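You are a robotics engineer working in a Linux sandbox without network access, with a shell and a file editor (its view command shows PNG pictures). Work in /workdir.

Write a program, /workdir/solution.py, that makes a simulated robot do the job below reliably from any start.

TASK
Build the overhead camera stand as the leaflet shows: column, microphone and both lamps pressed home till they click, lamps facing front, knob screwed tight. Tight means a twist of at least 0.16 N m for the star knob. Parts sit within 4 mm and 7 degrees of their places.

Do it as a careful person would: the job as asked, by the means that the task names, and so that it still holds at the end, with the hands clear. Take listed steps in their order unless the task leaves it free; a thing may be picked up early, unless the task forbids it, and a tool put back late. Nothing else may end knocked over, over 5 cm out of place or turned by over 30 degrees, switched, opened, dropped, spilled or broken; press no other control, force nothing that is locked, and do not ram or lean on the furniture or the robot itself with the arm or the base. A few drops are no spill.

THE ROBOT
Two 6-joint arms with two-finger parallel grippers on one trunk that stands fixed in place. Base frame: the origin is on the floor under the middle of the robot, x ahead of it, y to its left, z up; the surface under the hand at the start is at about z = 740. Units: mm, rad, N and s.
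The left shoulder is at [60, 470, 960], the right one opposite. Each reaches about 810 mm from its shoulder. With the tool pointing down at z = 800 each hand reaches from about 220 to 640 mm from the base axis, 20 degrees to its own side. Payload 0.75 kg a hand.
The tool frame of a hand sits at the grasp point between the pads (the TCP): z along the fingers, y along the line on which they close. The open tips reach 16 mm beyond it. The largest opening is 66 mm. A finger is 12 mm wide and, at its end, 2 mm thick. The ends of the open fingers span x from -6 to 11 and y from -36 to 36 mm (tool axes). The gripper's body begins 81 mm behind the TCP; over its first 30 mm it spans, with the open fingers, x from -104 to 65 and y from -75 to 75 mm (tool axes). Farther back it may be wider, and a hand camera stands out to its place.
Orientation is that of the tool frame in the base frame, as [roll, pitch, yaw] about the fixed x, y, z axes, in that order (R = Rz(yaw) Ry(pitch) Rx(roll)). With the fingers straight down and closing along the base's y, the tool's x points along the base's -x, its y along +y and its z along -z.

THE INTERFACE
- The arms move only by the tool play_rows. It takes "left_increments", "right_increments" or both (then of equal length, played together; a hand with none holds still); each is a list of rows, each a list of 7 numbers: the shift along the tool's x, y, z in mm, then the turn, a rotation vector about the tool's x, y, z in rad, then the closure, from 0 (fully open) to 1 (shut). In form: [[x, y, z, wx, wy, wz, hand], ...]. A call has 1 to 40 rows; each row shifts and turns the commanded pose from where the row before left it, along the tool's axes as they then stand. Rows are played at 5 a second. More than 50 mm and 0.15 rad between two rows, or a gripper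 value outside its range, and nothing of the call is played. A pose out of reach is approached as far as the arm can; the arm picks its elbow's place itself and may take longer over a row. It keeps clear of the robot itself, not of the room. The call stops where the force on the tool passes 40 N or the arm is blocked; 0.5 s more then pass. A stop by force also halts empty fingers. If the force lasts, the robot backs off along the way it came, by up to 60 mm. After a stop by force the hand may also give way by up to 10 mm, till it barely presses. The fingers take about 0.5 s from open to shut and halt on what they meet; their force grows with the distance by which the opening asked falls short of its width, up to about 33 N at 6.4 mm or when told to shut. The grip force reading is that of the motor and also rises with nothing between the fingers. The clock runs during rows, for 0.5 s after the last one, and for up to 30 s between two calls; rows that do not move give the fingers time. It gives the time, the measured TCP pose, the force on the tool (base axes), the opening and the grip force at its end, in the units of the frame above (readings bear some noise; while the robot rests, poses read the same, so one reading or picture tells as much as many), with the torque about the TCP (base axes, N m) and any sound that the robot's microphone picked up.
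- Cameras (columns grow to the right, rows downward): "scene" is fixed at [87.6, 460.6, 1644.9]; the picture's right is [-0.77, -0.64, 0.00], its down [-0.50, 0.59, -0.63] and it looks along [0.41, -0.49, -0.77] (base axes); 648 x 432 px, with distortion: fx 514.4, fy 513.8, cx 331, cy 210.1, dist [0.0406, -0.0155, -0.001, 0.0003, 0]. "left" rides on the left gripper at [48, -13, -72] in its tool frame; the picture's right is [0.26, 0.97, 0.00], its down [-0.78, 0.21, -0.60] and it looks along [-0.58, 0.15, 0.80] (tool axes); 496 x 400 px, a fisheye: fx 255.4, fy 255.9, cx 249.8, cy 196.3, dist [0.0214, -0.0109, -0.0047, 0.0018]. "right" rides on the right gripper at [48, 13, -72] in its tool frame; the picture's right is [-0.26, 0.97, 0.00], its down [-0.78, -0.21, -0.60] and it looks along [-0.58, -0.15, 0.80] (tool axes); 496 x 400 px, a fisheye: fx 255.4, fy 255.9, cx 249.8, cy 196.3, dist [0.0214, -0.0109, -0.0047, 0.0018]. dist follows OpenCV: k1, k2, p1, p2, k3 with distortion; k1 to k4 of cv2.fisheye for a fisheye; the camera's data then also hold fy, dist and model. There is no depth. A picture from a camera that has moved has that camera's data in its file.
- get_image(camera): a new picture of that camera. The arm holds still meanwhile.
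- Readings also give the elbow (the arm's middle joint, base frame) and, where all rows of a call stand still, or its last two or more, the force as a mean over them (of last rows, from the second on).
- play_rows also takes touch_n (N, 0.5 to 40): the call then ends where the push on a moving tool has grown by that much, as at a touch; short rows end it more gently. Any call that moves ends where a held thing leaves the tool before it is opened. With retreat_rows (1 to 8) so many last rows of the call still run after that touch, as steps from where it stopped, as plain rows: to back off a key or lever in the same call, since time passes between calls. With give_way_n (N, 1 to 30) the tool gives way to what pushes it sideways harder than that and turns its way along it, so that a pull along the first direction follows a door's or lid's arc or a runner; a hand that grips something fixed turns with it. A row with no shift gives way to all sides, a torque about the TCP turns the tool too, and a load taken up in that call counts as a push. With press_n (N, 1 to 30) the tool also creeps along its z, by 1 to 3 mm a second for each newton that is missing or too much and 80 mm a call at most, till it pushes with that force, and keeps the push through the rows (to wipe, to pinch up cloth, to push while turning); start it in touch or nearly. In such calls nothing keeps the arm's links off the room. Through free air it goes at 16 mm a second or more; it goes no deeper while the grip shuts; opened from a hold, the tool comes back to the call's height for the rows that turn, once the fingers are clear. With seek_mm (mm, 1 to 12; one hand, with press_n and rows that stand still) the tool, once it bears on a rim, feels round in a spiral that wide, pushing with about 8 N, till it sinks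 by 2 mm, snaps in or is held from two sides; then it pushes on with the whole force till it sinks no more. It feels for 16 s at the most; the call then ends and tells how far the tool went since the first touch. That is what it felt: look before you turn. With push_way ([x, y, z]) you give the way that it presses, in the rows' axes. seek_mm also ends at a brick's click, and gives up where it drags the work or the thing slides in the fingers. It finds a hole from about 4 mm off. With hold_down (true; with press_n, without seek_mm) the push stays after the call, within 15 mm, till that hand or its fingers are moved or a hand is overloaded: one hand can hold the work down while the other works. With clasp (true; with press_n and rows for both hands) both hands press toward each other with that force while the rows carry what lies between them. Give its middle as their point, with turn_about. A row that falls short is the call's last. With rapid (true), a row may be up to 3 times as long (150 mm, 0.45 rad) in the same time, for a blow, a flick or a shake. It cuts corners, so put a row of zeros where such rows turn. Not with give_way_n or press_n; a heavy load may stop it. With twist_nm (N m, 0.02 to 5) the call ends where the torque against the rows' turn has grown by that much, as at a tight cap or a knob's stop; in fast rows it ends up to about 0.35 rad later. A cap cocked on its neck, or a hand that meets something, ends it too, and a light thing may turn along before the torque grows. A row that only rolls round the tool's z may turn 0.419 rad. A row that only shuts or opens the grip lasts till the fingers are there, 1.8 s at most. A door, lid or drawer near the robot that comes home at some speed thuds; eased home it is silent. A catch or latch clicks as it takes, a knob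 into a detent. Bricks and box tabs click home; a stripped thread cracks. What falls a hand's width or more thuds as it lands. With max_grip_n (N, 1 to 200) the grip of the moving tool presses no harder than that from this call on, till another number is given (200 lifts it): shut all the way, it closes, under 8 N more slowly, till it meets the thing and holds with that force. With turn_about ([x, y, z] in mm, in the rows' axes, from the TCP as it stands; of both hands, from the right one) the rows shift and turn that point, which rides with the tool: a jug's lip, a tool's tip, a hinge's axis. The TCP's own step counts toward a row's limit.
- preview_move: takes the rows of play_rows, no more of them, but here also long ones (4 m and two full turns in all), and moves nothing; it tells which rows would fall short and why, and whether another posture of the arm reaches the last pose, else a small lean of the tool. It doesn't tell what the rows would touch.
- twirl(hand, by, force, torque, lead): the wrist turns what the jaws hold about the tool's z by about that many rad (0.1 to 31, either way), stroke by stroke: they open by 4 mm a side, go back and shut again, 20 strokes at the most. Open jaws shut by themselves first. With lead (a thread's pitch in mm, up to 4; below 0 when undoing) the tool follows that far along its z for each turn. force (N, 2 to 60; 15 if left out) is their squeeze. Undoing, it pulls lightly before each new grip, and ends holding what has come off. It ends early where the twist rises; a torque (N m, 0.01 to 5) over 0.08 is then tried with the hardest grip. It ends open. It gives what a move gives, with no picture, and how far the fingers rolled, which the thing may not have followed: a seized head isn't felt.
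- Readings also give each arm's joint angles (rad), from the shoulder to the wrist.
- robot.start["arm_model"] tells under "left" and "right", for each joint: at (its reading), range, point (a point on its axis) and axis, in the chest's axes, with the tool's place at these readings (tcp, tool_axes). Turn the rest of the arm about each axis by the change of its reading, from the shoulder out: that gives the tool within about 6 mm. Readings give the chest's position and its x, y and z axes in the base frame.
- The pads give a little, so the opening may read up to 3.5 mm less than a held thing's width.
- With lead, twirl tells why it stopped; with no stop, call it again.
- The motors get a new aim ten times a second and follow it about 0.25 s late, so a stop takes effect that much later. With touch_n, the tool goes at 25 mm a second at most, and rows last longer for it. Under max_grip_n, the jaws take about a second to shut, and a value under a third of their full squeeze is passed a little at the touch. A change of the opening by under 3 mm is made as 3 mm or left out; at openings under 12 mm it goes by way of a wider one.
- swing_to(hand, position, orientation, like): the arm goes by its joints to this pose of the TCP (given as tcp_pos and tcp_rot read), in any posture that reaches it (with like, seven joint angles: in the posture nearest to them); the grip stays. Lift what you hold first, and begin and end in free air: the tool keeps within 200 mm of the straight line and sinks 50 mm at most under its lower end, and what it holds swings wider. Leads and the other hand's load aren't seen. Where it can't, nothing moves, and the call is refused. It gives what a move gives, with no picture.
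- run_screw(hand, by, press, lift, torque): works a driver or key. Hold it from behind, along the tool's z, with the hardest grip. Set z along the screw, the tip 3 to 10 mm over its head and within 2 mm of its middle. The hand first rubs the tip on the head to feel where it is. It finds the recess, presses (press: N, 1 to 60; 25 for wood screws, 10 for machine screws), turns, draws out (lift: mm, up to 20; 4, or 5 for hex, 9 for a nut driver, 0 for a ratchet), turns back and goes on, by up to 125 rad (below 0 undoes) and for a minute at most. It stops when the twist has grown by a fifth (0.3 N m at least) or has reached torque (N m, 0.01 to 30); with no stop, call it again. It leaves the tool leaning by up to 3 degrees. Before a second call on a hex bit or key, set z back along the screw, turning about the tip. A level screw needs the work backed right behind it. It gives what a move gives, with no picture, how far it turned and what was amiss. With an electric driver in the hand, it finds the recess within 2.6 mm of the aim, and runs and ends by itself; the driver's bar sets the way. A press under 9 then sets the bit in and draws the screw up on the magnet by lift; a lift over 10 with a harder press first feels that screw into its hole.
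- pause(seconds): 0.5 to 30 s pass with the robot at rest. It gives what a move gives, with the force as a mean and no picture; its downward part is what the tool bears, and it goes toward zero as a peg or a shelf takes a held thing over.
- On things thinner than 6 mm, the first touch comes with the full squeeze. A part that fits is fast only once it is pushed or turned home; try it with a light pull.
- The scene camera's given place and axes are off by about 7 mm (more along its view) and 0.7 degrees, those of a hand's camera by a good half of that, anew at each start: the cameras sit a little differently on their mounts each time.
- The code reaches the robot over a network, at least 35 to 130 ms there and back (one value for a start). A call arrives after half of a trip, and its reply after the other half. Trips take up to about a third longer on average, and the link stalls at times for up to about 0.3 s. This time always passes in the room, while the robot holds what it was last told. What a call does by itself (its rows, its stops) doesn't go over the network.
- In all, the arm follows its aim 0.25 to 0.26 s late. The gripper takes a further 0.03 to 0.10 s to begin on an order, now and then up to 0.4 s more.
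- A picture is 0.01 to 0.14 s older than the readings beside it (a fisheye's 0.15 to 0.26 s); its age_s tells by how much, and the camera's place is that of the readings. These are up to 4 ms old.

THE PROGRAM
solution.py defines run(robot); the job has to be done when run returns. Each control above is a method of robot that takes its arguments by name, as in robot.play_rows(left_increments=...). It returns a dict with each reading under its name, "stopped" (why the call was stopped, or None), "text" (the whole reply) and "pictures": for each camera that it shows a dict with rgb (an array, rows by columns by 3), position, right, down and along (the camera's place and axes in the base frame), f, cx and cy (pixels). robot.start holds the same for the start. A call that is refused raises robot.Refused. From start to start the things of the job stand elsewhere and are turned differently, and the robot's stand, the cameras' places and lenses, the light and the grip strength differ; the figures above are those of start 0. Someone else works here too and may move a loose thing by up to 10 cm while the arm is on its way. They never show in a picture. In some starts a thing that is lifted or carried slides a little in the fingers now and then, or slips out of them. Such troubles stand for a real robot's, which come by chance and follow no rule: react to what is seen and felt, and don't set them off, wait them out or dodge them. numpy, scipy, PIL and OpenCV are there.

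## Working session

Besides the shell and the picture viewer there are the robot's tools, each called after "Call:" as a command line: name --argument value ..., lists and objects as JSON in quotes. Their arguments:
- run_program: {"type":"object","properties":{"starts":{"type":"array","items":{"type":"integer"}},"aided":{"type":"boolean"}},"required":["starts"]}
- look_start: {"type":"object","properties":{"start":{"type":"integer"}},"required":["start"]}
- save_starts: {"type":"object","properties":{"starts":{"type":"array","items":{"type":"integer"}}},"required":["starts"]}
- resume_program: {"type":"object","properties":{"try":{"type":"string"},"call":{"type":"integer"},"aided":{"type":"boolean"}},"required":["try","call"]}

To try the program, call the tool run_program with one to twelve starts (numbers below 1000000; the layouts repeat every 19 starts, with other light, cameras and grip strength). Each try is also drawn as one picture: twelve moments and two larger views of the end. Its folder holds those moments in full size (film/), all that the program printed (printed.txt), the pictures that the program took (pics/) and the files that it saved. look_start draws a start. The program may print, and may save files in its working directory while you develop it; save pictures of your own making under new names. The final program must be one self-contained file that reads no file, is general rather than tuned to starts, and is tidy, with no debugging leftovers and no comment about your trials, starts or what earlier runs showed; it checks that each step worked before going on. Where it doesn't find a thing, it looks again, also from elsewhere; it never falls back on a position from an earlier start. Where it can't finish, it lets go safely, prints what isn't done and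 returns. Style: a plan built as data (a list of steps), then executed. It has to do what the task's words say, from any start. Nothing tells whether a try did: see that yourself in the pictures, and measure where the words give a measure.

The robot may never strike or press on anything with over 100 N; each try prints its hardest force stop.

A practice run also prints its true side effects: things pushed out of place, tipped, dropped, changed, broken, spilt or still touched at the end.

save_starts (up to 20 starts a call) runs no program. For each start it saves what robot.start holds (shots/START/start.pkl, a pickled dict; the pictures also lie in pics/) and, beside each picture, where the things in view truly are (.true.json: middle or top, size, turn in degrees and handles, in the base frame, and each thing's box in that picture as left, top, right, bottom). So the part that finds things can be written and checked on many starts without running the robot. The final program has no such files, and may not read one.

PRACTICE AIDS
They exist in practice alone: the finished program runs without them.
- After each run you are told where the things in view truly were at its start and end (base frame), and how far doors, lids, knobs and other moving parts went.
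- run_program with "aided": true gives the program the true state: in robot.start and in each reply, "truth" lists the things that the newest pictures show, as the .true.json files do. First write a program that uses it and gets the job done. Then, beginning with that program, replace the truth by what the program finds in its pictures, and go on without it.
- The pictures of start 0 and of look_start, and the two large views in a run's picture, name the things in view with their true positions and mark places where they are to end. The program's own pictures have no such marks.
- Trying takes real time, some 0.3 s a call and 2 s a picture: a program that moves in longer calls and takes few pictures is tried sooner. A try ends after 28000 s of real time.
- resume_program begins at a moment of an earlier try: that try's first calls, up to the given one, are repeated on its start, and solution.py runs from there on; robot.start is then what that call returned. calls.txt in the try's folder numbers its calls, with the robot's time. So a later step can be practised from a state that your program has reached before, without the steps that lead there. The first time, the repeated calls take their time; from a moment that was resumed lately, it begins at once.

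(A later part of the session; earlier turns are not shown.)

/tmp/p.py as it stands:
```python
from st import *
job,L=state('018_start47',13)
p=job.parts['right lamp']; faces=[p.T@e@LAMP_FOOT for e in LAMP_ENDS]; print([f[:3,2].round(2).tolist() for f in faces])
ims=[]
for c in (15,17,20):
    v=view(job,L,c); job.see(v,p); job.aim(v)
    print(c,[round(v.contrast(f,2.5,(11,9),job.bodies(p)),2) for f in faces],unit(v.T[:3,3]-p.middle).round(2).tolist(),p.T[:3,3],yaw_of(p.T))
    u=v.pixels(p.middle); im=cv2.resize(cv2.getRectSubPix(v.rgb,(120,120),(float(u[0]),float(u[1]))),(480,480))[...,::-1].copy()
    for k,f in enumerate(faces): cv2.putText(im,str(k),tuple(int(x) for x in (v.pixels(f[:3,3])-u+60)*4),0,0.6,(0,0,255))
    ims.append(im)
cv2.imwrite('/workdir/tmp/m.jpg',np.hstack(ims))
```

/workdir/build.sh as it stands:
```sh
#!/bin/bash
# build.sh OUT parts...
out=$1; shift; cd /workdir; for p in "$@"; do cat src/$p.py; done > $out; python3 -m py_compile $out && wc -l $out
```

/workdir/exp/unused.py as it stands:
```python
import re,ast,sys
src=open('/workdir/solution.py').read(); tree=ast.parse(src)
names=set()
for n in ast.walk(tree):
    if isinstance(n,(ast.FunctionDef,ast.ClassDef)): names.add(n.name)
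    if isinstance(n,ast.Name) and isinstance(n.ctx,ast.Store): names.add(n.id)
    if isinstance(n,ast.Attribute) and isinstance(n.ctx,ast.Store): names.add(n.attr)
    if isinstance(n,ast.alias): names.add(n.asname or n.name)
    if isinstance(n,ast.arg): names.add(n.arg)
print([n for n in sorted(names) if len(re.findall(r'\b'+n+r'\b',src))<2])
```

```bash
cd /workdir; cat src/f_world.py
```

```text
# ---------------------------------------------------------------- what is known of the bench
class Thing:
    """A part or a board. Its pose is kept relative to what carries it: a hand, a part, or nothing.
    A part that is built in has a home on its carrier, and some play there. A part whose outline is the
    same from front and back is told once its looks have shown which is which; it is tumbled while it may be
    lying on any end, fallen from a drop until it is found, and elusive once a search for it has failed. Its
    origin is where it was picked up, its goal where it was to go, its place where it was lost or expected, and
    its witness the arm that saw it last."""

    def __init__(self, name, kind=None):
        self.name, self.kind = name, kind or name
        self.shape = SHAPES[self.kind]
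        self.parent, self.local, self.pivot = None, None, np.zeros(3)
        self.home, self.play, self.witness = None, None, None
        self.origin, self.goal, self.place = None, None, flat(450, 0, TABLE, 0)
        self.told, self.tumbled, self.fallen, self.elusive = False, False, False, False

    @property
    def known(self):
        return self.local is not None and (not isinstance(self.parent, Thing) or self.parent.known)

    @property
    def seated(self):
        return self.home is not None

    @property
    def root(self):
        return self.parent.root if isinstance(self.parent, Thing) else self

    @property
    def T(self):
        return self.local if self.parent is None else self.parent.T @ self.local

    @property
    def last(self):
        return self.T if self.known else self.place

    @property
    def middle(self):
        return carry(self.last, self.shape.bounds.mean(0))


class Belief:
    """A Kalman filter over the arms' joint errors, the cameras' mounts and the things' poses."""

    def __init__(self, arms, things):
        self.arms, self.things, self.rng = arms, things, np.random.default_rng(0)
        keys = [*arms, *[(arm, 'mount') for arm in arms], *things]
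        self.slot = {key: slice(6 * i, 6 * i + 6) for i, key in enumerate(keys)}
        self.start_afresh()

    def start_afresh(self):
        self.P = np.eye(6 * len(self.slot))
        self.corner, self.leaflet = np.array([190.0, -680.0]), np.array([np.inf, -np.inf])
        for thing in self.things:
            thing.parent = thing.local = None
        for arm in self.arms:
            arm.offset, arm.mount, arm.cast = np.zeros(6), arm.bracket, None
            self.forget(arm, np.full(6, 0.035))
            self.forget((arm, 'mount'), spread(4.5, 4.5, 0.35, 0.35))

    def forget(self, key, sigma):
        i = self.slot[key]
        self.P[i, :], self.P[:, i] = 0, 0
        self.doubt(key, sigma)

    def doubt(self, key, sigma, pivot=None):
        """Add to the uncertainty; a pivot is the point of a thing about which it may have turned."""
        M = np.diag(sigma) if pivot is None else lever(-key.local[:3, :3] @ pivot) * sigma
        self.P[self.slot[key], self.slot[key]] += M @ M.T

    def doubt_waists(self, sigma):
        """Doubt whether the arms agree: both may be turned about their waists, each with what it has seen."""
        way = np.zeros(len(self.P))
        for arm in self.arms:
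            way[self.slot[arm].start] = 1
        for t in self.things:
            if t.known and t.witness and not t.parent:
                way[self.slot[t]] = np.r_[np.cross(EZ, t.T[:3, 3] - t.witness.shoulder), EZ]
        self.P += np.outer(way, way) * (sigma / norm(self.arms[0].shoulder - self.arms[1].shoulder)) ** 2

    def put(self, thing, T, sigma, parent=None):
        thing.parent, thing.local = parent, T if parent is None else inv(parent.T) @ T
        self.forget(thing, sigma)

    def bodies(self, *without):
        return [(t.shape, t.T) for t in self.things if t.known and t not in without]

    def aim(self, view):
        view.T = view.arm.chain(view.q + view.arm.offset)[0] @ view.arm.mount

    def effect(self, view, thing, origin):
        """How errors in the state show as a nudge of a thing (or the fingers) in front of a camera."""
        A = np.zeros((6, len(self.P)))
        tool, J = view.arm.chain(view.q + view.arm.offset)[:2]
        A[:, self.slot[view.arm, 'mount']] = -lever(origin - view.T[:3, 3]) @ np.kron(np.eye(2), tool[:3, :3])
        while isinstance(thing, Thing):
            axes = np.eye(3) if thing.parent is None else thing.parent.T[:3, :3]
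            A[:, self.slot[thing]] = lever(origin - thing.T[:3, 3]) @ np.kron(np.eye(2), axes)
            thing = thing.parent
        if thing is not view.arm:
            A[:, self.slot[view.arm]] = -lever(origin - tool[:3, 3]) @ J
        return A

    def cover(self, view, thing):
        A = self.effect(view, thing, thing.T[:3, 3])
        return A @ self.P @ A.T

    def learn(self, view, thing, fit):
        """Take in a fit of a thing, or of an arm's own fingers."""
        seen = inv(view.T) @ fit.T
        A = self.effect(view, thing, fit.T[:3, 3])
        cover = A @ self.P @ A.T
        gain = self.P @ A.T @ np.linalg.inv(cover)
        for _ in range(2):
            change = gain @ gap(view.T @ seen, thing.T)
            for arm in self.arms:
                arm.offset = arm.offset + change[self.slot[arm]]
                arm.mount = nudged(arm.mount, change[self.slot[arm, 'mount']])
            for t in self.things:
                if t.local is not None:
                    t.local = nudged(t.local, change[self.slot[t]])
            self.aim(view)
        self.P -= gain @ (cover - np.linalg.inv(np.linalg.inv(cover) + fit.knowledge)) @ gain.T
        self.P = (self.P + self.P.T) / 2

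    def snapshot(self):
        return (self.P.copy(), [(a.offset, a.mount) for a in self.arms],
                [(t.parent, t.local, t.told) for t in self.things])

    def restore(self, snapshot):
        self.P = snapshot[0].copy()
        for arm, state in zip(self.arms, snapshot[1]):
            arm.offset, arm.mount = state
        for t, state in zip(self.things, snapshot[2]):
            t.parent, t.local, t.told = state

    def fit(self, view, thing, guess=None):
        """The best fit of a thing in a picture; the less is known, the more tries it gets."""
        self.aim(view)
        cover, others, best = self.cover(view, thing), self.bodies(thing), None
        doubt = np.sqrt(np.trace(cover[:3, :3]))
        for seed in range(1 + int(min(doubt / 4, 7 if thing.kind in GROUND else 2))):
            fit = view.align(thing.shape, thing.T, cover, others, best.T if best and seed % 2 else guess, seed)
            if fit and (fit.share > 0.2 or fit.count > 40):
                fit.doubt = doubt
                best = max(best or fit, fit, key=lambda f: f.score / (1 + f.spill))
            if best and (best.edges > 0.85 or best.score < 0.15):
                break
        return best

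    def see(self, view, thing, guess=None, least=0.3, share=0.0):
        """Fit a thing in a picture and learn from the fit if it is good: the wider the doubt, the better."""
        fit = self.fit(view, thing, guess)
        if fit is not None:
            sharp = fit.edges > 0.7 and fit.agree > least / 2
            fair = fit.score > least and fit.edges > 0.4 + 0.2 * ramp(fit.doubt, 4, 10) * (guess is None)
            fit.good = fit.surprise < 6 and (sharp or fair) and (fit.doubt < 12 or fit.share > share)
            if fit.good:
                self.learn(view, thing, fit)
                thing.root.witness = view.arm
                if thing.kind in SIDED:
                    self.tell_sides(view, thing, fit)
        return fit

    def tell_sides(self, view, thing, fit):
        """Turn a thing round where its looks say so: a lamp by its light panel, the camera by its colours."""
        others, ways = view.in_line(thing.shape, thing.T, self.bodies(thing)), (fit.T, fit.T @ HALF_TURN)
        ratings = colours = [view.colours(thing.shape, T, others)[0] for T in ways]
        if thing.kind == 'lamp':
            panels = np.array([view.contrast(T @ LAMP_FRONT, 10, (16.3, 16.3), others) for T in ways])
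            near = norm(thing.middle - view.T[:3, 3]) < 250
            ratings = 1.0 * (panels > 0.5) - near * (panels < 0.15)
        if ratings[1] > ratings[0] + 0.08:
            thing.local, fit.score = thing.local @ HALF_TURN, fit.edges * colours[1]
        thing.told = thing.told or abs(ratings[1] - ratings[0]) > 0.08

    def floor(self, points):
        """The height of the table, board or base plate under each point."""
        z = np.full(len(points), TABLE)
        for t in self.things:
            if t.kind in GROUND and t.known:
                plate = t.shape.solids[0]
                z[(np.abs(carry(inv(t.T), points)[:, :2]) < plate.half[:2]).all(1)] = TABLE + plate.hi[2]
        return z

    def telling(self, view, paint, others):
        """The pixels of a paint that nothing known explains and that lie before the table."""
        x, y, _ = view.on_level(np.mgrid[0:view.height:4, 0:view.width:4][::-1].reshape(2, -1).T, TABLE).T
        table = (x > self.corner[0] - 10) & (y > self.corner[1] - 60)
        if paint in GREYS:
            table &= (x < self.leaflet[0] + 40) | (y > self.leaflet[1])
        table = cv2.resize(np.uint8(table.reshape(len(view.free[::4]), -1)), (view.width, view.height))
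        return view.unexplained(paint, others) * table

    def guesses(self, thing, views, centre, radius, mistakes, lying, count):
        """Poses near a place, but not at some others, at which the pictures have a thing's colours."""
        cell, size = 4.0, thing.shape.size
        axes = [np.arange(max(c - radius, lo) - size / 2, min(c + radius, hi) + size / 2, cell)
                for c, lo, hi in zip(centre, self.corner, (780, 680))]
        grid = np.stack([*np.meshgrid(*axes, indexing='ij'), np.zeros([len(a) for a in axes])], -1)
        allowed = (grid[..., :2] > self.corner).all(-1)
        for place in mistakes:
            allowed &= np.linalg.norm(grid[..., :2] - place[:2], axis=-1) > 30
        level = thing.kind in GROUND
        grid[..., 2] = TABLE if level else self.floor(grid.reshape(-1, 3)).reshape(grid.shape[:2])
        core, pad = thing.shape.core(90 if level else 40), int(size / 2 / cell) + 2
        riders = [t for t in self.things if t.root is thing and t is not thing]
        extra = [(carry(inv(thing.T) @ t.T, point), paint) for t in riders for point, paint in t.shape.core(20)]
        core += [(point, paint) for point, paint in extra if paint not in GREYS and norm(point[:2]) < size / 2]
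        others = self.bodies(thing, *riders)
        for view in views:
            self.aim(view)
        ratings = {paint: [self.telling(view, paint, others) for view in views] for paint in {p for _, p in core}}
        layers = {}

        def layer(paint, height):
            if (paint, height) not in layers:
                total, seen = 0.02 * 255 * 0.3, 0.02
                for view, rating in zip(views, ratings[paint]):
                    uv = view.pixels(grid + height * EZ).astype(np.float32)
                    free = cv2.remap(view.free, uv, None, cv2.INTER_NEAREST)
                    total, seen = total + cv2.remap(rating, uv, None, cv2.INTER_LINEAR) * free, seen + free
                layers[paint, height] = np.pad(np.float32(total / seen / 255), pad)
            return layers[paint, height]

        found, fold = [], HABITS[thing.kind][0]
        for number, stance in enumerate(stances(thing.kind)):
            if lying != (number > 0):
                continue
            period = 360 if number else 360 / fold if fold else 1
            for yaw in np.arange(0, period, 20 if size < 100 else 5):
                T = flat(0, 0, 0, yaw) @ stance
                score = np.zeros(grid.shape[:2], np.float32)
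                for point, paint in core:
                    x, y, z = carry(T, point)
                    i, j = pad + round(x / cell), pad + round(y / cell)
                    score += layer(paint, 7 * int(z / 7) + 3)[i:i + score.shape[0], j:j + score.shape[1]]
                score = cv2.GaussianBlur(score, (0, 0), 0.8) * allowed / len(core)
                for _ in range(3):
                    i, j = np.unravel_index(score.argmax(), score.shape)
                    found.append((score[i, j], number, yaw, period, shifted(T, grid[i, j])))
                    score[max(i - 7, 0):i + 8, max(j - 7, 0):j + 8] = 0
        kept = []
        for score, number, yaw, period, T in sorted(found, key=lambda f: -f[0]):
            if score < 0.25 or len(kept) == count:
                break
            near = [(n, y, apart(T, other)[0]) for n, y, other in kept if apart(T, other)[0] < 40]
            slight = min(25, 2500 / size)
            alike = any(n == number and abs(wrap(yaw - y, period)) < slight and d < 25 for n, y, d in near)
            if len(near) < 0.7 * count and not alike:
                kept.append((number, yaw, T))
        return [T for _, _, T in kept]

    def sift(self, thing, views, poses, sigma, count):
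        """Of very many poses of a thing, the few that the pictures speak for most, after some random steps uphill."""
        shape, others = thing.shape, self.bodies(thing)
        for view in views:
            self.aim(view)
        ratings = [{paint: np.maximum(view.unexplained(paint, others), view.paints[paint] // 2)
                    for _, paint in shape.core(20)} for view in views]
        tries = poses[:, None]
        for blur, keep in ((6, 320), (6, 200), (4, 120), (3, 60), (2, 40), (2, 40)):
            maps = [view.edge_map(blur) for view in views]
            edges, lines, colours, shown = np.hstack([
                sum(view.glance(shape, batch, *sight) for view, *sight in zip(views, maps, ratings))
                for batch in np.array_split(tries.reshape(-1, 4, 4), 12)])
            scores = ((0.2 + edges / (lines + 0.5)) * colours / (shown + 0.3)).reshape(len(tries), -1)
            order = np.argsort(-scores.max(1))[:keep]
            poses = tries[order, scores[order].argmax(1)]
            tries = np.array([scattered(poses, shape.bounds.mean(0), sigma * blur / 6, self.rng) for _ in range(24)])
            tries = np.concatenate([poses[None], tries]).swapaxes(0, 1)
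        corners = carry_all(poses, shape.corners)
        distances = np.linalg.norm(corners[:, None] - corners, axis=3).max(2)
        return [T for i, T in enumerate(poses) if (distances[i, :i] > 10).all()][:count]

    def landings(self, thing, views):
        """Poses in which a fallen thing may have come to rest, even askew on others."""
        shape, rng, count = thing.shape, self.rng, 30000
        sigma = rng.choice([0.12, 0.4, 1.0], (count, 1)) * spread(55, 0, 90, 50)
        poses = scattered(np.repeat([thing.last], count, 0), shape.bounds.mean(0), sigma, rng)
        corners = carry_all(poses, shape.corners)
        height = (corners[..., 2] - self.floor(corners.reshape(-1, 3)).reshape(count, -1)).min(1)
        poses[:, 2, 3] -= height * np.minimum(rng.uniform(0, 1.5, count), 1)
        return self.sift(thing, views, poses, np.r_[[5.0] * 3, [15 / shape.size] * 3], 8)

    def weigh(self, thing, views, guess, parent, sigma):
        """Take a thing to be near a guessed pose, or in a place on its parent, and rate that by the pictures.
        Gives the rating and the number of marks that it rests on."""
        if parent is None:
            level = thing.kind in GROUND
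            tilt = 0.1 if level else 1.5 if tilt_of(guess) < 1 else 6
            sigma = spread(25, 0.3 if level else 8, tilt, min(25, 1500 / thing.shape.size))
            thing.told = False
        self.put(thing, guess, sigma, parent)
        for view in views:
            self.aim(view)
        shown = [(v.marks(thing.shape, guess, self.bodies(thing)), v) for v in views]
        shown = sorted([(m.weight.sum() * m.share, v) for m, v in shown if m.share > 0.25], key=lambda s: -s[0])
        total, count, shares = 0.0, 1e-6, 0.0
        for i, (_, view) in enumerate(shown[:3]):
            fit = self.see(view, thing, None if i or parent else guess, least=0.15)
            if fit is not None:
                total += fit.count * fit.score / (1 + fit.spill)
                count, shares = count + fit.count, shares + fit.share
                if total / count < 0.2:
                    break
        return total / count * min(1.0, 0.55 + 0.55 * shares), count

    def plausible(self, thing):
        """Whether a loose part can lie as it is thought to: on something, and not inside the table or a part."""
        def depths(points, others):
            points = carry(thing.T, points)
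            return np.max([TABLE - points[:, 2], *[t.shape.depth(carry(inv(t.T), points)) for t in others]], axis=0)

        others = [t for t in self.things if t.known and t.root is not thing]
        core = np.array([point for point, _ in thing.shape.core(80)])
        sunk = depths(core[thing.shape.depth(core) > 0], [t for t in others if t.kind != 'board']) > 2.5
        return sunk.mean() < 0.2 and depths(thing.shape.skin, others).max() > -14

    def choose(self, thing, views, guesses, least, parent=None, sigma=None):
        """Settle on the best of some guesses, if the pictures bear it out. Gives its rating, or else 0."""
        before = after = self.snapshot()
        best = rating = 0.0
        for guess in guesses:
            score, count = self.weigh(thing, views, guess, parent, sigma)
            score -= 0.03 * (tilt_of(guess) > 10)
            evidence = (score - 0.25) * (1 if parent else count)
            if score > least and evidence > 1.04 * best and (parent or thing.kind in GROUND or self.plausible(thing)):
                best, rating, after = evidence, score, self.snapshot()
            self.restore(before)
            if rating > 0.68 and tilt_of(guess) < 10:
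                break
        self.restore(after)
        return rating

    def find(self, thing, views, centre, radius, mistakes=()):
        """Search the pictures for a thing: where it was, either way up, where it was to go, and near a place, but
        not in poses that have proved to be mistakes. Gives the find's rating."""
        former = [thing.T @ flip for flip in flips(thing.kind)] if thing.known else []
        former += [T for T in (thing.origin, thing.goal, thing.place) if T is not None and thing.kind not in GROUND]
        guesses = [T for T in former if all(apart(T, wrong)[0] > 30 for wrong in mistakes)]
        places = [carry(wrong, thing.shape.bounds.mean(0)) for wrong in mistakes]
        for way in ((False, 7), (True, 10 + 3 * len(HABITS[thing.kind][1]))):
            guesses += self.guesses(thing, views, centre, radius, places, *way)
        if thing.fallen and norm(thing.middle[:2] - centre) < radius:
            guesses += [T for T in self.landings(thing, views) if all(max(apart(T, wrong)) > 15 for wrong in mistakes)]
        thing.tumbled = thing.kind == 'lamp'
        return self.choose(thing, views, guesses, 0.33)
```

```bash
cd /workdir; cat src/i_job.py
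```

```text
# ---------------------------------------------------------------- the job
class Seat:
    """A part's place on its carrier. Heights count from there: at `over` the part is clear of the carrier, at
    `entry` it meets the rim of the fit, at `rest` it bears before it is pressed or screwed, and from `fall`
    it may be let slide where the hand can't follow. Within `slack` it counts as down. Its play is in mm, degrees
    of tilt and degrees of turn."""

    def __init__(self, carrier, place, over, entry, rest=0.0, fall=0, slack=4.5, play=(0.5, 1.0, 2.0)):
        self.carrier, self.place, self.slack = carrier, np.array(place, float), slack
        self.over, self.entry, self.rest, self.falls = over, entry, rest, range(0, fall + 1, 6)
        self.inside = max(entry - 4.5, (entry + rest) / 2)
        self.play = spread(play[0], 0.7, *play[1:])

    def on(self, carrier, height=0.0, aside=(0, 0)):
        return carrier.T @ pose(self.place + (*aside, height))

    def miss(self, carrier, part):
        return carry(inv(self.on(carrier)), part.T[:3, 3])

    def has(self, carrier, part, height):
        miss = self.miss(carrier, part)
        return norm(miss[:2]) < 4 and abs(miss[2] - height) < self.slack and skew(carrier, part) < 7


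def skew(carrier, part):
    """By how many degrees a part is turned from the way in which it belongs on its carrier."""
    if not HABITS[part.kind][0]:
        return tilt_of(inv(carrier.T) @ part.T)
    return min(apart(carrier.T @ twin, part.T)[1] for twin in twins(part.kind))


SEATS = {
    'battery': Seat('base', (48.1, -45, 18), 18, 18, play=(0.6, 1.0, 1.5)),
    'column': Seat('base', (0, 20, 18), 34, 34, 1.0, play=(0.2, 0.3, 0.4)),
    'short spacer': Seat('column', (0, 0, 34), 126, 112, fall=42),
    'lamp bar': Seat('column', (0, 0, 56), 104, 90, fall=24, play=(0.5, 1.8, 2.2)),
    'left lamp': Seat('lamp bar', (-78, 0, 12), 8, 8, 1.5),
    'right lamp': Seat('lamp bar', (78, 0, 12), 8, 8, 1.5),
    'long spacer': Seat('column', (0, 0, 82), 78, 64, fall=12),
    'boom': Seat('column', (0, 0, 122), 38, 24, play=(0.5, 1.8, 2.2)),
    'knob': Seat('column', (0, 0, 148), 12, 12, 7.6, play=(0.5, 0.7, 20)),
    'counterweight': Seat('boom', (0, 60, 12), 18, 18),
    'microphone': Seat('boom', (0, -55, 12), 8, 8, 1.5),
    'camera': Seat('boom', (0, -112, 4), 23, 12, fall=6, slack=6.5, play=(0.7, 1.0, 1.5)),
}

# For each kind that is pressed: the height at which the fingertips press it, and their opening.
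PRESSES = {'column': (146, 12.0), 'lamp': (36, 0.0), 'microphone': (45, 6.0), 'stud': (160, 0.0)}
# The forces of a press, call by call. A call ends at 40 N, so a stiff fit needs its last push all at once.
GRADUAL = (0, 0, 0, 4, 8), *[(force,) for force in range(11, 39, 3)]
ABRUPT = (0, 0, 0, 4, 8, 12), (16, 20), (48,)
ASIDES = (0, 0), (0, 0), (2.5, 0), (-2.5, 0), (0, 2.5), (0, -2.5), (3, 3), (-3, -3), (3, -3), (-3, 3)
ASTRAY, SLID, FIRM, TIGHT, STROKE = 8.0, 10.0, 32.0, 0.25, 2.1
CLICKS = 'snap', 'click'

PLAN = [
    ('find', 'base'),
    ('site', 'base'),
    ('fit', 'battery'),
    ('fit', 'column'),
    ('press', 'column'),
    ('fit', 'short spacer'),
    ('fit', 'lamp bar'),
    ('fit', 'left lamp'),
    ('press', 'left lamp'),
    ('fit', 'right lamp'),
    ('press', 'right lamp'),
    ('fit', 'long spacer'),
    ('fit', 'boom'),
    ('fit', 'knob'),
    ('tighten', 'knob'),
    ('fit', 'counterweight'),
    ('fit', 'microphone'),
    ('press', 'microphone'),
    ('fit', 'camera'),
]

# The steps that put the column home again, should it come out of its click once the stack is on it.
REPAIR = [
    ('unscrew', 'knob'),
    ('press', 'column'),
    ('fit', 'knob'),
    ('tighten', 'knob'),
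]


class Job(Bench):
    clicks = 0

    def execute(self, plan):
        """Do the steps in their order, each with a few tries. Gives those that are left undone."""
        for done, (action, name) in enumerate(plan):
            for _ in range(5):
                if self.attempt(getattr(self, 'do_' + action), self.parts[name]):
                    break
                self.attempt(self.recover)
            else:
                return plan[done:]
        return []

    def attempt(self, action, *arguments):
        try:
            action(*arguments)
        except Exception as trouble:
            print('Trouble:', trouble)
            return False
        return True

    def do_find(self, _):
        """Survey the bench. A further try doesn't build on what a failed one has seen."""
        if any(arm.cast is not None for arm in self.arms):
            self.clear_off()
            self.start_afresh()
        self.survey()

    def stand_cost(self, poses):
        """How badly the base would stand at some poses: the knob needs an upright hand, and the parts need room."""
        socket, skin = carry_all(poses, [SEATS['column'].place])[:, 0, :2], self.base.shape.skin
        near, far = np.sort([np.linalg.norm(socket - arm.shoulder[:2], axis=1) for arm in self.arms], axis=0)
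        rim = carry_all(poses, skin[(skin[:, 2] == 16) & (np.abs(skin[:, :2]) > [79, 69]).any(1)])
        room = np.min([shape.distance(carry(inv(T), rim.reshape(-1, 3))).reshape(len(poses), -1).min(1)
                       for shape, T in self.bodies(self.base)], axis=0)
        edge = rim[..., 0].min(1) - self.corner[0]
        faults = np.array([(near - 532) / 12, (far - 590) / 45, (28 - room) / 12, (22 - edge) / 8])
        return (np.maximum(faults, 0) ** 2).sum(0) + 50 * (room < 4)

    def better_site(self):
        """The nudge that would bring the base to a better place, or None."""
        here = self.base.T
        askew = np.radians(wrap(-90 - yaw_of(here)))
        ways = np.array(list(product(range(24, -241, -12), range(-120, 121, 12), [0], [0], [0], (0, askew / 2, askew))))
        costs = self.stand_cost(np.array([nudged(here, way) for way in ways]))
        costs += np.linalg.norm(ways * [1, 2.5, 0, 0, 0, 150], axis=1) / 250
        now = self.stand_cost(here[None])[0]
        for i in np.argsort(costs):
            if costs[i] > now - 0.6:
                return None
            if self.stand_cost(np.array([nudged(here, ways[i] * n / 8) for n in range(1, 8)])).max() < now + 25:
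                return ways[i]

    def plan_drag(self):
        base, way, options = self.base, self.better_site(), []
        for arm, hold in product(self.arms, holds('base', base.T) if way is not None else []):
            T = base.T @ hold.tool
            weak = 4 * (abs(T[:3, 1] @ unit(way[:3])) < 0.7) + 3 * (hold.cost > 0.3)
            sideways = unit(way[:3]) @ unit(np.cross(EZ, T[:3, 3] - arm.shoulder))
            goal = nudged(base.T, way / max(1, norm(way[:3]) / (40 if weak else 80), abs(way[5]) / 0.25))
            cost = strain(arm, T, backed(T, STAND_OFF), goal @ hold.tool)
            if np.isfinite(cost):
                extra, opening = self.rate_pick(arm, base, base.T, hold, self.bodies())
                cost += extra + weak + 4 * sideways ** 2 + 0.1 * np.abs(arm.solve(T) - arm.joints).sum()
                options.append(SimpleNamespace(cost=cost, arm=arm, lying=base.T, hold=hold, opening=opening, seat=goal))
        return min((o for o in options if np.isfinite(o.cost)), key=lambda o: o.cost, default=None)

    def do_site(self, base):
        """Draw the base to where both arms can work on it."""
        for _ in range(6):
            if self.better_site() is None:
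                return
            move = self.take(base, self.plan_drag)
            arm = move.arm
            local = inv(arm.T) @ base.T
            goal = move.seat @ inv(local)
            push = arm.give(12 * unit(gap(goal, arm.T)[:3]))
            for _ in range(3):
                if not arm.glide(goal, free=False, push=push) or apart(goal, arm.T)[0] < 5:
                    break
                push = push + 0.6 * (arm.solve(goal) - arm.joints)
            moved = arm.T @ local
            self.put(base, flat(*moved[:2, 3], TABLE, yaw_of(moved)), spread(5, 0.3, 0.1, 4))
            self.let_go(arm)
            if base not in self.look(arm, base).fits:
                self.search(base)

    def do_fit(self, part):
        """Take a part, if need be by way of a rest on the table, and put it in its seat."""
        seat = SEATS[part.name]
        carrier = self.parts[seat.carrier]

        def threaded():
            miss = seat.miss(carrier, part)
            return norm(miss[:2]) < 6 and -5 < miss[2] < seat.over + 5 and skew(carrier, part) < 15

        def plan():
            seats = [seat.on(carrier) @ twin for twin in twins(part.kind)]
            if threaded():
                seats = [min(seats, key=lambda T: apart(T, part.T)[1])]
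            move = self.plan_move(part, part.T, seats, seat.over + 12, seat.falls)
            return move or self.plan_detour(part, seats, seat.over + 12, seat.falls)

        for _ in range(4):
            if not part.known:
                self.search(part)
            height = np.clip(seat.miss(carrier, part)[2], 0, seat.rest)
            if not part.seated and seat.has(carrier, part, height):
                self.confirm(part, self.busy[0], [height])
            if part.seated:
                return
            move = self.take(part, plan)
            arm = move.arm
            if not threaded():
                self.clicks = self.heard(*CLICKS)
                arm.glide(raised(arm.T, LIFT), step=8, free=False)
            self.look(arm, part)
            slid = norm(carry(part.local, part.pivot) - PAD) > SLID and not threaded()
            if slid or apart(move.seat, seat.on(carrier))[0] > 30:
                self.set_down(arm, part.origin if slid else move.seat)
                continue
            twin = min(twins(part.kind), key=lambda twin: apart(carrier.T @ twin, move.seat)[1])
            Fitting(self, arm, seat, twin).run(threaded())
            top = max(seat.miss(carrier, part)[2], seat.rest) + 4
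            self.let_go(arm)
            self.confirm(part, arm, np.arange(seat.rest, top, 5))
        raise Trouble(f'the {part.name} could not be fitted')

    def confirm(self, part, arm, heights):
        """See that a part is in its seat, at the first of some heights; if not, see where it is."""
        seat = SEATS[part.name]
        carrier = self.parts[seat.carrier]
        loose = np.maximum(seat.play, spread(1.2, 2.2, 1.2, 2))
        self.put(part, seat.on(carrier, heights[0]), loose, carrier)
        part.home, views = None, [self.look(arm, carrier)]
        for _ in range(3):
            guesses = [seat.on(carrier, height) for height in heights]
            if self.choose(part, views, guesses, 0.28, carrier, loose):
                if seat.has(carrier, part, heights[0]):
                    part.home, part.play = pose(seat.place + heights[0] * EZ), seat.play
                    if part.kind not in ('lamp bar', 'boom'):
                        self.put(part, carrier.T @ part.home, part.play, carrier)
                    return
                if len(views) > 1:
                    break
            views += self.look_at(part.middle, 190, carrier, unlike=[view.T for view in views])
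        part.fallen = True
        self.search(part)
        raise Trouble(f'the {part.name} is not down in its seat')

    def reach_over(self, part, point, height, leans, opening):
        """Bring a point of a hand above a part, look, and give the arm and the tool's pose in the part's axes."""
        for choice in leans:
            turns = [facing(heading, lean) for heading in range(-180, 180, 10) for lean in choice]
            poses = np.array([pose(carry(part.T, height * EZ) - R @ point, R) for R in turns])
            arm, T = self.best_pose(poses, opening, self.arms, self.bodies(part), 28)
            if arm:
                break
        else:
            raise Trouble(f'the {part.name} is out of reach')
        hold = inv(part.T) @ T
        self.approach(arm, lambda: raised(part.T @ hold, 28), part)
        arm.grip(opening)
        return arm, hold

    def heard(self, *sounds):
        return sum(arm.heard.count(sound) for arm in self.arms for sound in sounds)

    def clicked(self):
        return self.heard(*CLICKS) > self.clicks

    def popped(self):
        """Whether something has been heard to come out of its click and not to go home again."""
        return self.heard('pop') > self.heard(*CLICKS) - sum(action == 'press' for action, _ in PLAN)

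    def do_press(self, part):
        """Push on a part with the fingertips until it clicks, and ease off slowly, as a jolt may undo a click."""
        if not part.seated:
            self.do_fit(part)
        buried = part.kind == 'column' and self.parts['boom'].seated
        top, opening = PRESSES['stud' if buried else part.kind]
        for pushes in (GRADUAL, GRADUAL, ABRUPT):
            if self.clicked():
                break
            arm, hold = self.reach_over(part, TIP, top, [range(0, 41, 5)], opening)
            arm.settle(raised(part.T @ hold, 6), 1.5, TIP, step=6)
            touch, give = arm.solve(part.T @ hold), arm.give(-EZ)
            for forces in pushes:
                done = arm.follow([touch + give * force for force in forces], free=False)
                if not done or self.clicked() or pushes is GRADUAL and arm.force > FIRM:
                    break
            arm.bear(0, rows=10)
            self.withdraw(arm)
            if not buried:
                self.confirm(part, arm, [0.0])
        if not self.clicked():
            raise Trouble(f'the {part.name} has not clicked')

    def straddle(self, knob):
        """Set open fingers round the knob, as upright as may be. Gives the arm."""
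        arm, hold = self.reach_over(knob, PAD * EZ, 20, np.arange(0, 16, 3)[:, None], 46.0)
        arm.settle(knob.T @ hold, 1.5, step=6)
        return arm

    def withdraw(self, arm):
        arm.shift(raised(arm.T, 28))
        self.widen(arm)

    def do_unscrew(self, knob):
        """Spin the knob off its stud and lay it on the table."""
        seat, column = SEATS['knob'], self.parts['column']
        self.clicks = self.heard(*CLICKS)
        for _ in range(3 if knob.seated else 0):
            arm = self.straddle(knob)
            opening = arm.opening
            for _ in range(4):
                arm.bear(0)
                arm.roll(STROKE, 0.4)
                arm.grip(0.0)
                arm.roll(-STROKE, 0.3)
                arm.grip(opening)
            self.withdraw(arm)
            self.confirm(knob, arm, [min(seat.miss(column, knob)[2] + 3, seat.rest)])
        if norm(seat.miss(column, knob)[:2]) < 6:
            move = self.take(knob, lambda: self.plan_move(knob, knob.T, self.rests(knob), 30))
            move.arm.glide(raised(move.arm.T, LIFT), step=8, free=False)
            self.set_down(move.arm, move.seat)

    def do_tighten(self, knob):
        """Spin the knob down with a light grip, then twist it tight with a hard one."""
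        if not knob.seated:
            self.do_fit(knob)
        seat, bound = SEATS['knob'], False
        for _ in range(8):
            arm = self.straddle(knob)
            if bound:
                tight = bound = self.twist(arm) and self.twist(arm, 0.3)
            else:
                tight, bound = False, self.spin(arm)
            self.withdraw(arm)
            knob.home, knob.play = pose(seat.place + 2 * EZ), spread(0.5, 3, 0.5, 20)
            self.put(knob, knob.parent.T @ knob.home, knob.play, knob.parent)
            if knob not in self.look(arm, knob, self.parts['boom']).fits:
                self.confirm(knob, arm, [4.0])
            if tight and seat.miss(knob.parent, knob)[2] < 3.5:
                return self.confirm(knob, arm, [0.0])
        raise Trouble('the knob does not come tight')

    def spin(self, arm):
        """Turn the knob by some strokes, the first under a push to start its thread. Tells whether it binds."""
        opening, bound = arm.opening, False
        arm.bear(0)
        for stroke in range(5):
            arm.roll(-STROKE, 0.4)
            arm.grip(0.0, max_grip_n=10.0)
            held = not arm.empty
            if held and not stroke:
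                arm.bear(3.0)
            bound = held and not arm.roll(STROKE, 0.3, twist_nm=0.1)
            if not stroke:
                arm.bear(0)
            arm.grip(opening, max_grip_n=200.0)
            if bound or not held:
                break
        return bound

    def twist(self, arm, within=1.4):
        """Tells whether the knob comes tight within some angle of a slow turn."""
        opening = arm.opening
        arm.bear(0)
        arm.roll(-0.7, 0.4)
        arm.grip(0.0)
        stopped = not arm.empty and not arm.roll(0.7, 0.04, twist_nm=TIGHT) and 'torque' in arm.stopped
        tight = stopped and arm.q[5] + 0.7 < within
        arm.grip(opening)
        return tight

    def clear_off(self):
        """Put down whatever is still held, and take both hands out of the way."""
        for _ in range(3):
            if any(arm.load for arm in self.arms):
                self.attempt(self.recover)
        for arm in self.arms:
            self.attempt(self.park, arm)


class Fitting:
    """The way of one held part into its seat."""

    def __init__(self, bench, arm, seat, twin):
        self.bench, self.arm, self.seat, self.twin = bench, arm, seat, twin
        self.part, self.carrier = arm.load, bench.parts[seat.carrier]

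    def tool(self, height, aside=(0, 0)):
        return self.seat.on(self.carrier, height, aside) @ self.twin @ inv(self.part.local)

    @property
    def miss(self):
        return self.seat.miss(self.carrier, self.part)

    def look(self):
        return self.bench.look(self.arm, self.part, self.carrier)

    def run(self, threaded):
        arm, height = self.arm, self.seat.over + 12
        for _ in range(2):
            if not threaded:
                self.bench.approach(arm, partial(self.tool, height), self.part, self.carrier)
            if self.work_in():
                return
            arm.shift(raised(arm.T, height - self.miss[2]))
            threaded = False
        raise Trouble(f'the {self.part.name} would not go in')

    def work_in(self):
        """Tells whether the part has gone in. Where it sticks at the rim, it is tried anew a little aside."""
        seat, stuck = self.seat, True
        for tries, aside in enumerate(ASIDES):
            fresh = stuck and self.miss[2] > seat.inside
            if fresh:
                if self.miss[2] < seat.entry + 3 and not self.rise():
                    return True
                self.line_up(aside)
                self.arm.glide(self.tool(seat.entry + 3, aside), self.tool(max(seat.entry - 8, seat.rest - 3), aside),
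                               step=3, free=False)
            depth = self.depth()
            stuck = self.sink(depth, fresh and self.miss[2] > seat.inside - 1) or not fresh
            if self.look().belied or norm(self.miss[:2]) > ASTRAY:
                return self.bench.clicked()
            if self.miss[2] < seat.inside and (self.miss[2] < depth + 5 or tries > 1):
                return True
        return False

    def rise(self):
        """Lift the part off the rim. Tells whether it comes, as it doesn't once a thread has it."""
        height = self.miss[2]
        self.arm.glide(raised(self.arm.T, 7), step=4, free=False)
        return self.seat.rest < 5 or self.miss[2] > height + 2.5

    def line_up(self, aside):
        for _ in range(3):
            self.arm.glide(self.tool(self.seat.entry + 5, aside), step=6)
            self.look()
            if norm(self.miss[:2] - aside) < 2.5 and apart(self.tool(0), self.arm.T)[1] < 2:
                break

    def depth(self):
        """The height down to which the hand can take the part."""
        bench, seat = self.bench, self.seat
        return seat.rest + bench.rate_release(self.arm, self.tool(0), self.arm.width, seat.falls,
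                                              bench.bodies(self.part))[1]

    def sink(self, depth, stuck):
        """Lower the part along the line that it has found, and stir where it sticks. Tells whether it is stuck."""
        arm, seat, stirs = self.arm, self.seat, 0
        for _ in range(12):
            height = self.miss[2]
            if height < min(depth + 2.5, seat.inside - 1):
                stuck = False
                break
            if stirs == 2 or norm(self.miss[:2]) > ASTRAY:
                break
            if stuck:
                arm.stir(self.part.local[:3, 3], 1.6 + 0.5 * stirs, 5.0)
                stuck = self.miss[2] > height - 2.5
                stirs = stirs + 1 if stuck else 0
            else:
                goal = max(height - (10 if height > seat.entry - 12 else 30), depth - 2)
                arm.glide(self.tool(goal, self.miss[:2]), step=6, free=False)
                stuck = self.miss[2] > goal + 5
        arm.bear(0)
        return stuck


def run(robot):
    job = Job(robot)
    undone = job.execute(PLAN)
    if not undone and job.popped():
        undone = job.execute(REPAIR)
    job.clear_off()
    print('Not done: ' + ', '.join(f'{action} the {name}' for action, name in undone) if undone else 'All is done.')
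```

```bash
cd /workdir; cat src/a_geom.py src/c_arm.py
```

```text
from contextlib import suppress
from copy import copy
from functools import cached_property, lru_cache, partial
from itertools import product
from types import SimpleNamespace

import cv2
import numpy as np
from scipy.spatial.transform import Rotation

EX, EY, EZ = np.eye(3)


# ---------------------------------------------------------------- geometry
def unit(v):
    return v / np.maximum(np.linalg.norm(v, axis=-1, keepdims=True), 1e-9)


def norm(v):
    return float(np.linalg.norm(v))


def rot(w):
    return cv2.Rodrigues(np.array(w, float))[0]


def rotvec(R):
    return Rotation.from_matrix(R).as_rotvec()


def turn(axis, degrees):
    return rot(np.asarray(axis) * np.radians(degrees))


def pose(p=(0, 0, 0), R=None):
    T = np.eye(4)
    T[:3, 3] = p
    if R is not None:
        T[:3, :3] = R
    return T


def flat(x, y, z, yaw=0.0):
    return pose((x, y, z), turn(EZ, yaw))


def inv(T):
    return pose(-T[:3, :3].T @ T[:3, 3], T[:3, :3].T)


def carry(T, points):
    return np.asarray(points, float) @ T[:3, :3].T + T[:3, 3]


def carry_all(poses, points):
    return np.asarray(points, float) @ poses[:, :3, :3].transpose(0, 2, 1) + poses[:, None, :3, 3]


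def scattered(poses, pivot, sigma, rng):
    """Poses shifted at random, and turned at random about a point of theirs."""
    d, out = rng.standard_normal((len(poses), 6)) * sigma, poses.copy()
    out[:, :3, :3] = Rotation.from_rotvec(d[:, 3:]).as_matrix() @ poses[:, :3, :3]
    out[:, :3, 3] += d[:, :3] + (poses - out)[:, :3, :3] @ pivot
    return out


def nudged(T, d):
    """T shifted by d[:3] and turned about its own origin by d[3:], both in the outer axes."""
    return pose(T[:3, 3] + d[:3], rot(d[3:6]) @ T[:3, :3])


def shifted(T, v):
    return pose(T[:3, 3] + v, T[:3, :3])


def gap(A, B):
    """The nudge that takes B to A."""
    return np.r_[A[:3, 3] - B[:3, 3], rotvec(A[:3, :3] @ B[:3, :3].T)]


def apart(A, B):
    d = gap(A, B)
    return norm(d[:3]), float(np.degrees(norm(d[3:])))


def lever(a):
    """Turns a nudge about one point into the same nudge about the point a further on."""
    M = np.eye(6)
    M[:3, 3:] = np.cross(np.eye(3), a).T
    return M


def spread(xy, z, tilt, yaw):
    """Standard deviations of a nudge, from mm and degrees."""
    return np.r_[xy, xy, z, np.radians([tilt, tilt, yaw])]


def yaw_of(T):
    return float(np.degrees(np.arctan2(T[1, 0], T[0, 0])))


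def tilt_of(T):
    return float(np.degrees(np.arccos(np.clip(T[2, 2], -1, 1))))


def wrap(angle, period=360.0):
    return (angle + period / 2) % period - period / 2


# ---------------------------------------------------------------- arms
UPPER_ARM, FOREARM, WRIST_TO_TCP = np.array([59.55, 0, 300]), 300.0, 199.8
ELBOW_SET = np.arctan2(UPPER_ARM[0], UPPER_ARM[2])
JOINT_LOW = np.array([-2.9, -1.7, ELBOW_SET + 0.42, -2.9, 0.22, -2.95])
JOINT_HIGH = np.array([2.9, 1.14, 2.75, 2.9, 2.08, 2.95])
JOINT_STIFFNESS = np.array([150.0, 220.0, 220.0, 80.0, 150.0, 80.0])
WIDEST = 66.0


class Trouble(Exception):
    """Something has not gone as it was meant to."""


def facing(heading, lean=0.0):
    """Tool axes with the fingers down, leant by some degrees toward a heading."""
    return turn(EZ, heading) @ turn(EY, -lean) @ np.diag([-1.0, 1.0, -1.0])


class Arm:
    """One arm. Its joints are read with constant errors, which the pictures bring to light."""

    def __init__(self, robot, side):
        self.robot, self.side = robot, side
        model = robot.start['arm_model'][side]
        self.shoulder = np.array(robot.start['chest position']) + model['point'][1]
        self.outward = np.sign(self.shoulder[1])
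        self.offset, self.heard = np.zeros(6), ''
        self.read(robot.start)
        self.bracket = inv(self.chain(self.q)[0]) @ View(robot.start['pictures'][side]).T
        self.mount = self.bracket.copy()
        self.trim = np.zeros(6)
        self.lose_aim()
        self.opening, self.load, self.cast = WIDEST, None, None

    def chain(self, q):
        """The tool's pose, its Jacobian, and the places of elbow and wrist."""
        waist = rot(EZ * q[0])
        fore = waist @ rot(EY * (q[1] + q[2]))
        rolled = fore @ rot(EZ * q[3])
        R = rolled @ rot(EY * q[4]) @ rot(EZ * q[5])
        elbow = self.shoulder + waist @ rot(EY * q[1]) @ UPPER_ARM
        wrist = elbow + FOREARM * fore[:, 2]
        p = wrist + WRIST_TO_TCP * R[:, 2]
        axes = np.array([EZ, waist[:, 1], waist[:, 1], fore[:, 2], rolled[:, 1], R[:, 2]])
        levers = p - np.array([self.shoulder, self.shoulder, elbow, wrist, wrist, wrist])
        return pose(p, R), np.vstack([np.cross(axes, levers).T, axes.T]), elbow, wrist

    def solve(self, T):
        """Joint angles for one tool pose or for many."""
        R = T[..., :3, :3]
        x, y, z = np.moveaxis(T[..., :3, 3] - WRIST_TO_TCP * R[..., 2] - self.shoulder, -1, 0)
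        upper, far = norm(UPPER_ARM), np.sqrt(x * x + y * y + z * z)
        bend = np.arccos(np.clip((far ** 2 - upper ** 2 - FOREARM ** 2) / (2 * upper * FOREARM), -1, 1))
        rise = np.arctan2(np.hypot(x, y), z) - np.arctan2(FOREARM * np.sin(bend), upper + FOREARM * np.cos(bend))
        waist, pitch = np.arctan2(y, x), rise + bend
        c, s, cp, sp = np.cos(waist), np.sin(waist), np.cos(pitch), np.sin(pitch)
        back = np.stack([c * cp, s * cp, -sp, -s, c, 0 * c, c * sp, s * sp, cp], -1)
        M = back.reshape(R.shape) @ R
        return np.stack([waist, rise - ELBOW_SET, bend + ELBOW_SET, np.arctan2(M[..., 1, 2], M[..., 0, 2]),
                         np.arccos(np.clip(M[..., 2, 2], -1, 1)), np.arctan2(M[..., 2, 1], -M[..., 2, 0])], -1)

    def room(self, q):
        """How far the joints are from their limits, in rad."""
        return np.minimum(q - self.offset - JOINT_LOW, JOINT_HIGH - q + self.offset).min(-1)

    @property
    def joints(self):
        return self.q + self.offset

    @property
    def T(self):
        return self.chain(self.joints)[0]

    def read(self, reply):
        """Take in the readings; those of the joints and of the tool's pose correct each other."""
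        R = Rotation.from_euler('xyz', reply[self.side + '_tcp_rot']).as_matrix()
        self.angles = [float(angle) for angle in reply[self.side + '_joint angles']]
        q = np.delete(self.angles, 2) * np.where([1, 0, 0, 1, 0, 1], -self.outward, 1)
        T, J = self.chain(q)[:2]
        weighted = J.T / spread(0.15, 0.15, 0.035, 0.035) ** 2
        miss = gap(pose(reply[self.side + '_tcp_pos'], R), T)
        self.q = q + np.linalg.solve(weighted @ J + np.eye(6) / 0.0005 ** 2, weighted @ miss)
        self.width, self.force = reply[self.side + '_grip_width'], norm(reply[self.side + '_wrist_force'])
        self.stopped = reply['stopped'] or ('out of reach' if 'out of reach' in reply['text'] else '')

    def call(self, control, **arguments):
        try:
            reply = getattr(self.robot, control)(**arguments)
        except self.robot.Refused as refusal:
            raise Trouble(f'{control} was refused: {refusal}') from None
        self.heard += f" {reply.get('heard', '')}"
        return reply

    @property
    def empty(self):
        return self.width < 5 or 'left the tool' in self.stopped

    def lead(self, q, sense):
        """How far the motors' aim has to lie beyond joints that move one way (1) or the other (-1)."""
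        out = UPPER_ARM[0] * np.cos(q[1]) + UPPER_ARM[2] * np.sin(q[1]) + FOREARM * np.sin(q[1] + q[2])
        sag = np.array([0, 9 - 0.0715 * out, -7, 0, 0, 0])
        friction = np.array([2.5, 2.5 + 0.035 * out, 6, 1.5, 2.6, 2])
        return self.trim + (sag + sense * friction) / 1000

    def play(self, rows, aim, rest=2, **options):
        """Play rows that bring the motors' aim to some joint angles. Tells whether they ran to their end."""
        closure = float(np.clip(1 - self.opening / WIDEST, 0, 1))
        rows = [[*map(float, row), closure] for row in [*rows, *np.zeros((rest, 6))]]
        for i in range(0, len(rows), 40):
            self.read(self.call('play_rows', **{self.side + '_increments': rows[i:i + 40]}, **options))
            if self.stopped or self.load and self.empty:
                self.lose_aim()
                if self.load and self.empty:
                    raise Trouble(f'the {self.load.name} slipped out')
                return False
        self.aim = aim
        return True

    def command(self, aims, **options):
        """Take the motors' aim through these joint angles, a row or more for each."""
        rows, T = [], self.chain(self.aim)[0]
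        for aim in aims:
            d = gap(self.chain(aim)[0], T)
            n = int(max(norm(d[:3]) / 48, norm(d[3:]) / 0.14)) + 1
            for _ in range(n):
                rows.append((d.reshape(2, 3) @ T[:3, :3]).ravel() / n)
                T = nudged(T, d / n)
        return self.play(rows, self.solve(T), **options)

    def roll(self, angle, step, **options):
        """Turn the last joint to an angle."""
        change = np.eye(6)[5] * (angle - self.aim[5])
        n = int(abs(change[5]) / step) + 1
        return self.play([change / n] * n, self.aim + change, rest=1, **options)

    def lose_aim(self):
        """After a stop the motors aim at about where the arm is."""
        self.aim, self.sense, self.synced = self.q.copy(), np.zeros(6), False

    def follow(self, path, free=True, push=0.0, **options):
        """Go through these joint angles, aiming beyond them by what friction holds back and a push takes."""
        here, aims = self.q, []
        for q in np.asarray(path) - self.offset:
            self.sense = np.clip(self.sense + (q - here) / 0.0006, -1, 1)
            aims.append(q + self.lead(q, self.sense) + push)
            here = q
        done = self.command(aims, **options)
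        if done and free and self.synced:
            self.trim = np.clip(self.trim + (np.abs(self.sense) == 1) * (here - self.q) * 0.35, -0.03, 0.03)
        return done

    def straight(self, A, B, step):
        """Joint angles along the straight way from A to B, in steps that ease off at the end."""
        d = gap(B, A)
        n = int(1.3 * max(norm(d[:3]) / step, norm(d[3:]) / 0.1)) + 1
        shares = np.sin(np.arange(1, n + 1) * np.pi / 2 / n)
        return self.solve(np.array([nudged(A, s * d) for s in shares]))

    def glide(self, *poses, step=10.0, **options):
        path = np.vstack([self.straight(A, B, step) for A, B in zip([self.T, *poses], poses)])
        if self.room(path).min() < min(-0.12, self.room(self.joints) - 0.02):
            raise Trouble('the way is out of reach')
        return self.follow(path, **options)

    def settle(self, T, within, point=(0, 0, 0), **options):
        """Glide to a pose, and again where a point of the tool has not come near enough."""
        for _ in range(3):
            if not self.glide(T, **options):
                raise Trouble(f'the {self.side} arm was stopped')
            miss = carry(T, point) - carry(self.T, point)
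            if norm(miss * [1, 1, 0.7]) < within and apart(T, self.T)[1] < 1.2:
                break

    def shift(self, T):
        """Go straight toward a pose, as far as the joints allow."""
        low, high = JOINT_LOW + self.offset - 0.12, JOINT_HIGH + self.offset + 0.07
        return self.follow(np.clip(self.straight(self.T, T, 8), low, high), free=False)

    def give(self, force):
        """How far the joints' aim has to lead for the tool to push with some force."""
        return self.chain(self.joints)[1][:3].T @ force / 1000 / JOINT_STIFFNESS

    def stir(self, point, radius, force):
        """Bear down on something while a point of the tool goes round in circles. The shoulder stays out of it."""
        T, J = self.chain(self.joints)[:2]
        weights = np.diag([1, 1, 1, 40, 40, 100.0])
        move = np.linalg.pinv(weights @ lever(carry(T, point) - T[:3, 3]) @ J * [1, 0, 1, 1, 1, 1]) @ weights
        count = 6 + int(2 * radius)
        angles = np.arange(2 * count + 1) * 2 * np.pi / count
        radii = radius * np.interp(angles / np.pi, [0, 0.7, 2, 3.7, 4], [0, 0.6, 0.8, 1, 0])
        circles = radii * [np.cos(angles), np.sin(angles), *np.zeros((3, len(angles))), 0.012 * np.sin(2.5 * angles)]
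        push = self.give(-force * EZ)
        self.sense[1] = np.sign(push[1])
        return self.follow(self.joints + (move @ circles).T, free=False, push=push)

    def bear(self, force, rows=1):
        """Bear down on whatever the hand touches; with no force, stop pushing on it."""
        push = self.give(-force * EZ)
        self.sense = np.sign(push) * [0, 1, 1, 0, 0, 0]
        self.command(np.linspace(self.aim, self.q + self.lead(self.q, self.sense) + push, rows + 1)[1:], rest=1)

    def grip(self, opening, **options):
        if opening != self.opening:
            self.opening = opening
            self.play([], self.aim, rest=3, **options)

    def resync(self):
        """In free air, give the motors an aim that is known."""
        if not self.synced:
            self.sense = np.zeros(6)
            aim = np.clip(self.q + self.lead(self.q, 0), JOINT_LOW - 0.1, JOINT_HIGH + 0.07)
            T = self.chain(aim)[0]
            with suppress(Trouble):
                self.read(self.call('swing_to', hand=self.side, position=T[:3, 3].tolist(), like=self.angles,
                                    orientation=Rotation.from_matrix(T[:3, :3]).as_euler('xyz').tolist()))
                self.aim, self.synced = aim, True

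    def picture(self):
        view = View(self.call('get_image', camera=self.side)['pictures'][self.side])
        view.arm, view.q, view.opening, view.T = self, self.q, self.width, self.T @ self.mount
        return view
```

```bash
cd /workdir; ./build.sh solution.py a_geom b_shape c_arm d_view e_parts f_world g_plan h_job i_job; cp solution.py vers/final_046.py; awk 'length>120' solution.py; python3 exp/unused.py; diff vers/final_040.py solution.py; grep -n "open(\|pickle\|import os" solution.py
```

```text
2517 solution.py
['do_find', 'do_press', 'do_site', 'do_tighten', 'do_unscrew']
660c660
<         """The pixels of a paint that stand out and belong to none of these bodies."""
---
>         """The pixels of a paint that stand out from table and shadows and belong to none of these bodies."""
663a664,665
>         elif paint == 'dark':
>             rating = cv2.multiply(rating, 255 - self.paints['wood'], scale=1 / 255)
1123c1125,1128
<         self.P = np.eye(6 * len(keys))
---
>         self.start_afresh()
> 
>     def start_afresh(self):
>         self.P = np.eye(6 * len(self.slot))
1125c1130,1133
<         for arm in arms:
---
>         for thing in self.things:
>             thing.parent = thing.local = None
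>         for arm in self.arms:
>             arm.offset, arm.mount, arm.cast = np.zeros(6), arm.bracket, None
1723,1725c1731,1735
<         """Take a picture and learn from all that is known in it. Its fits tell what was seen."""
<         view = self.snap(arm)
<         view.fits = {}
---
>         return self.study(self.snap(arm), *watched)
> 
>     def study(self, view, *watched):
>         """Learn from all that is known in a picture. Its fits then tell what was seen."""
>         arm, view.fits = view.arm, {}
1815c1825
<         for _ in range(3):
---
>         for enough in (0.9, 0.85, 0.8, 0.7, 0.6):
1819,1820c1829,1830
<             if fit.edges > 0.9:
<                 break
---
>             if fit.edges > enough:
>                 return self.learn(view, arm, fit)
1822c1832
<         self.learn(view, arm, fit)
---
>         raise Trouble(f'the {arm.side} fingers are not to be seen')
1852a1863,1881
>     def gauge_arm(self, arm):
>         """Picture an arm's board from three more sides, and learn from the clearest fit first. Gives the views."""
>         def edges(view):
>             fit = self.fit(view.unburnt(), board)
>             return fit.edges if fit and fit.share > 0.3 else np.nan
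> 
>         board, views = self.boards[arm.side], []
>         for x, y in ((110, 130), (-120, 130), (-20, -170)):
>             T = self.viewpoint(board.T[:3, 3] + [x, y * arm.outward, 0], 330, [arm])[1]
>             if T is not None:
>                 self.travel(arm, T)
>                 views.append(self.snap(arm))
>         unused = list(views)
>         while unused:
>             self.study(unused.pop(np.nan_to_num([edges(view) for view in unused]).argmax()))
>         if any(edges(view) < 0.55 for view in views):
>             raise Trouble(f'the pictures of the {board.name} do not agree')
>         return views
> 
1861,1862c1890
<             for x, y in ((110, 130), (-120, 130), (-20, -170)):
<                 views += self.look_at(board.T[:3, 3] + [x, y * arm.outward, 0], 330, arms=[arm])
---
>             views += self.gauge_arm(arm)
1901c1929
<         if self.find(part, views, place[:2], 25) < (0.34 if part.elusive or part is self.base else 0.46):
---
>         if not views or self.find(part, views, place[:2], 25) < (0.34 if part.elusive or part is self.base else 0.46):
2130a2159,2162
>         """Survey the bench. A further try doesn't build on what a failed one has seen."""
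>         if any(arm.cast is not None for arm in self.arms):
>             self.clear_off()
>             self.start_afresh()
```

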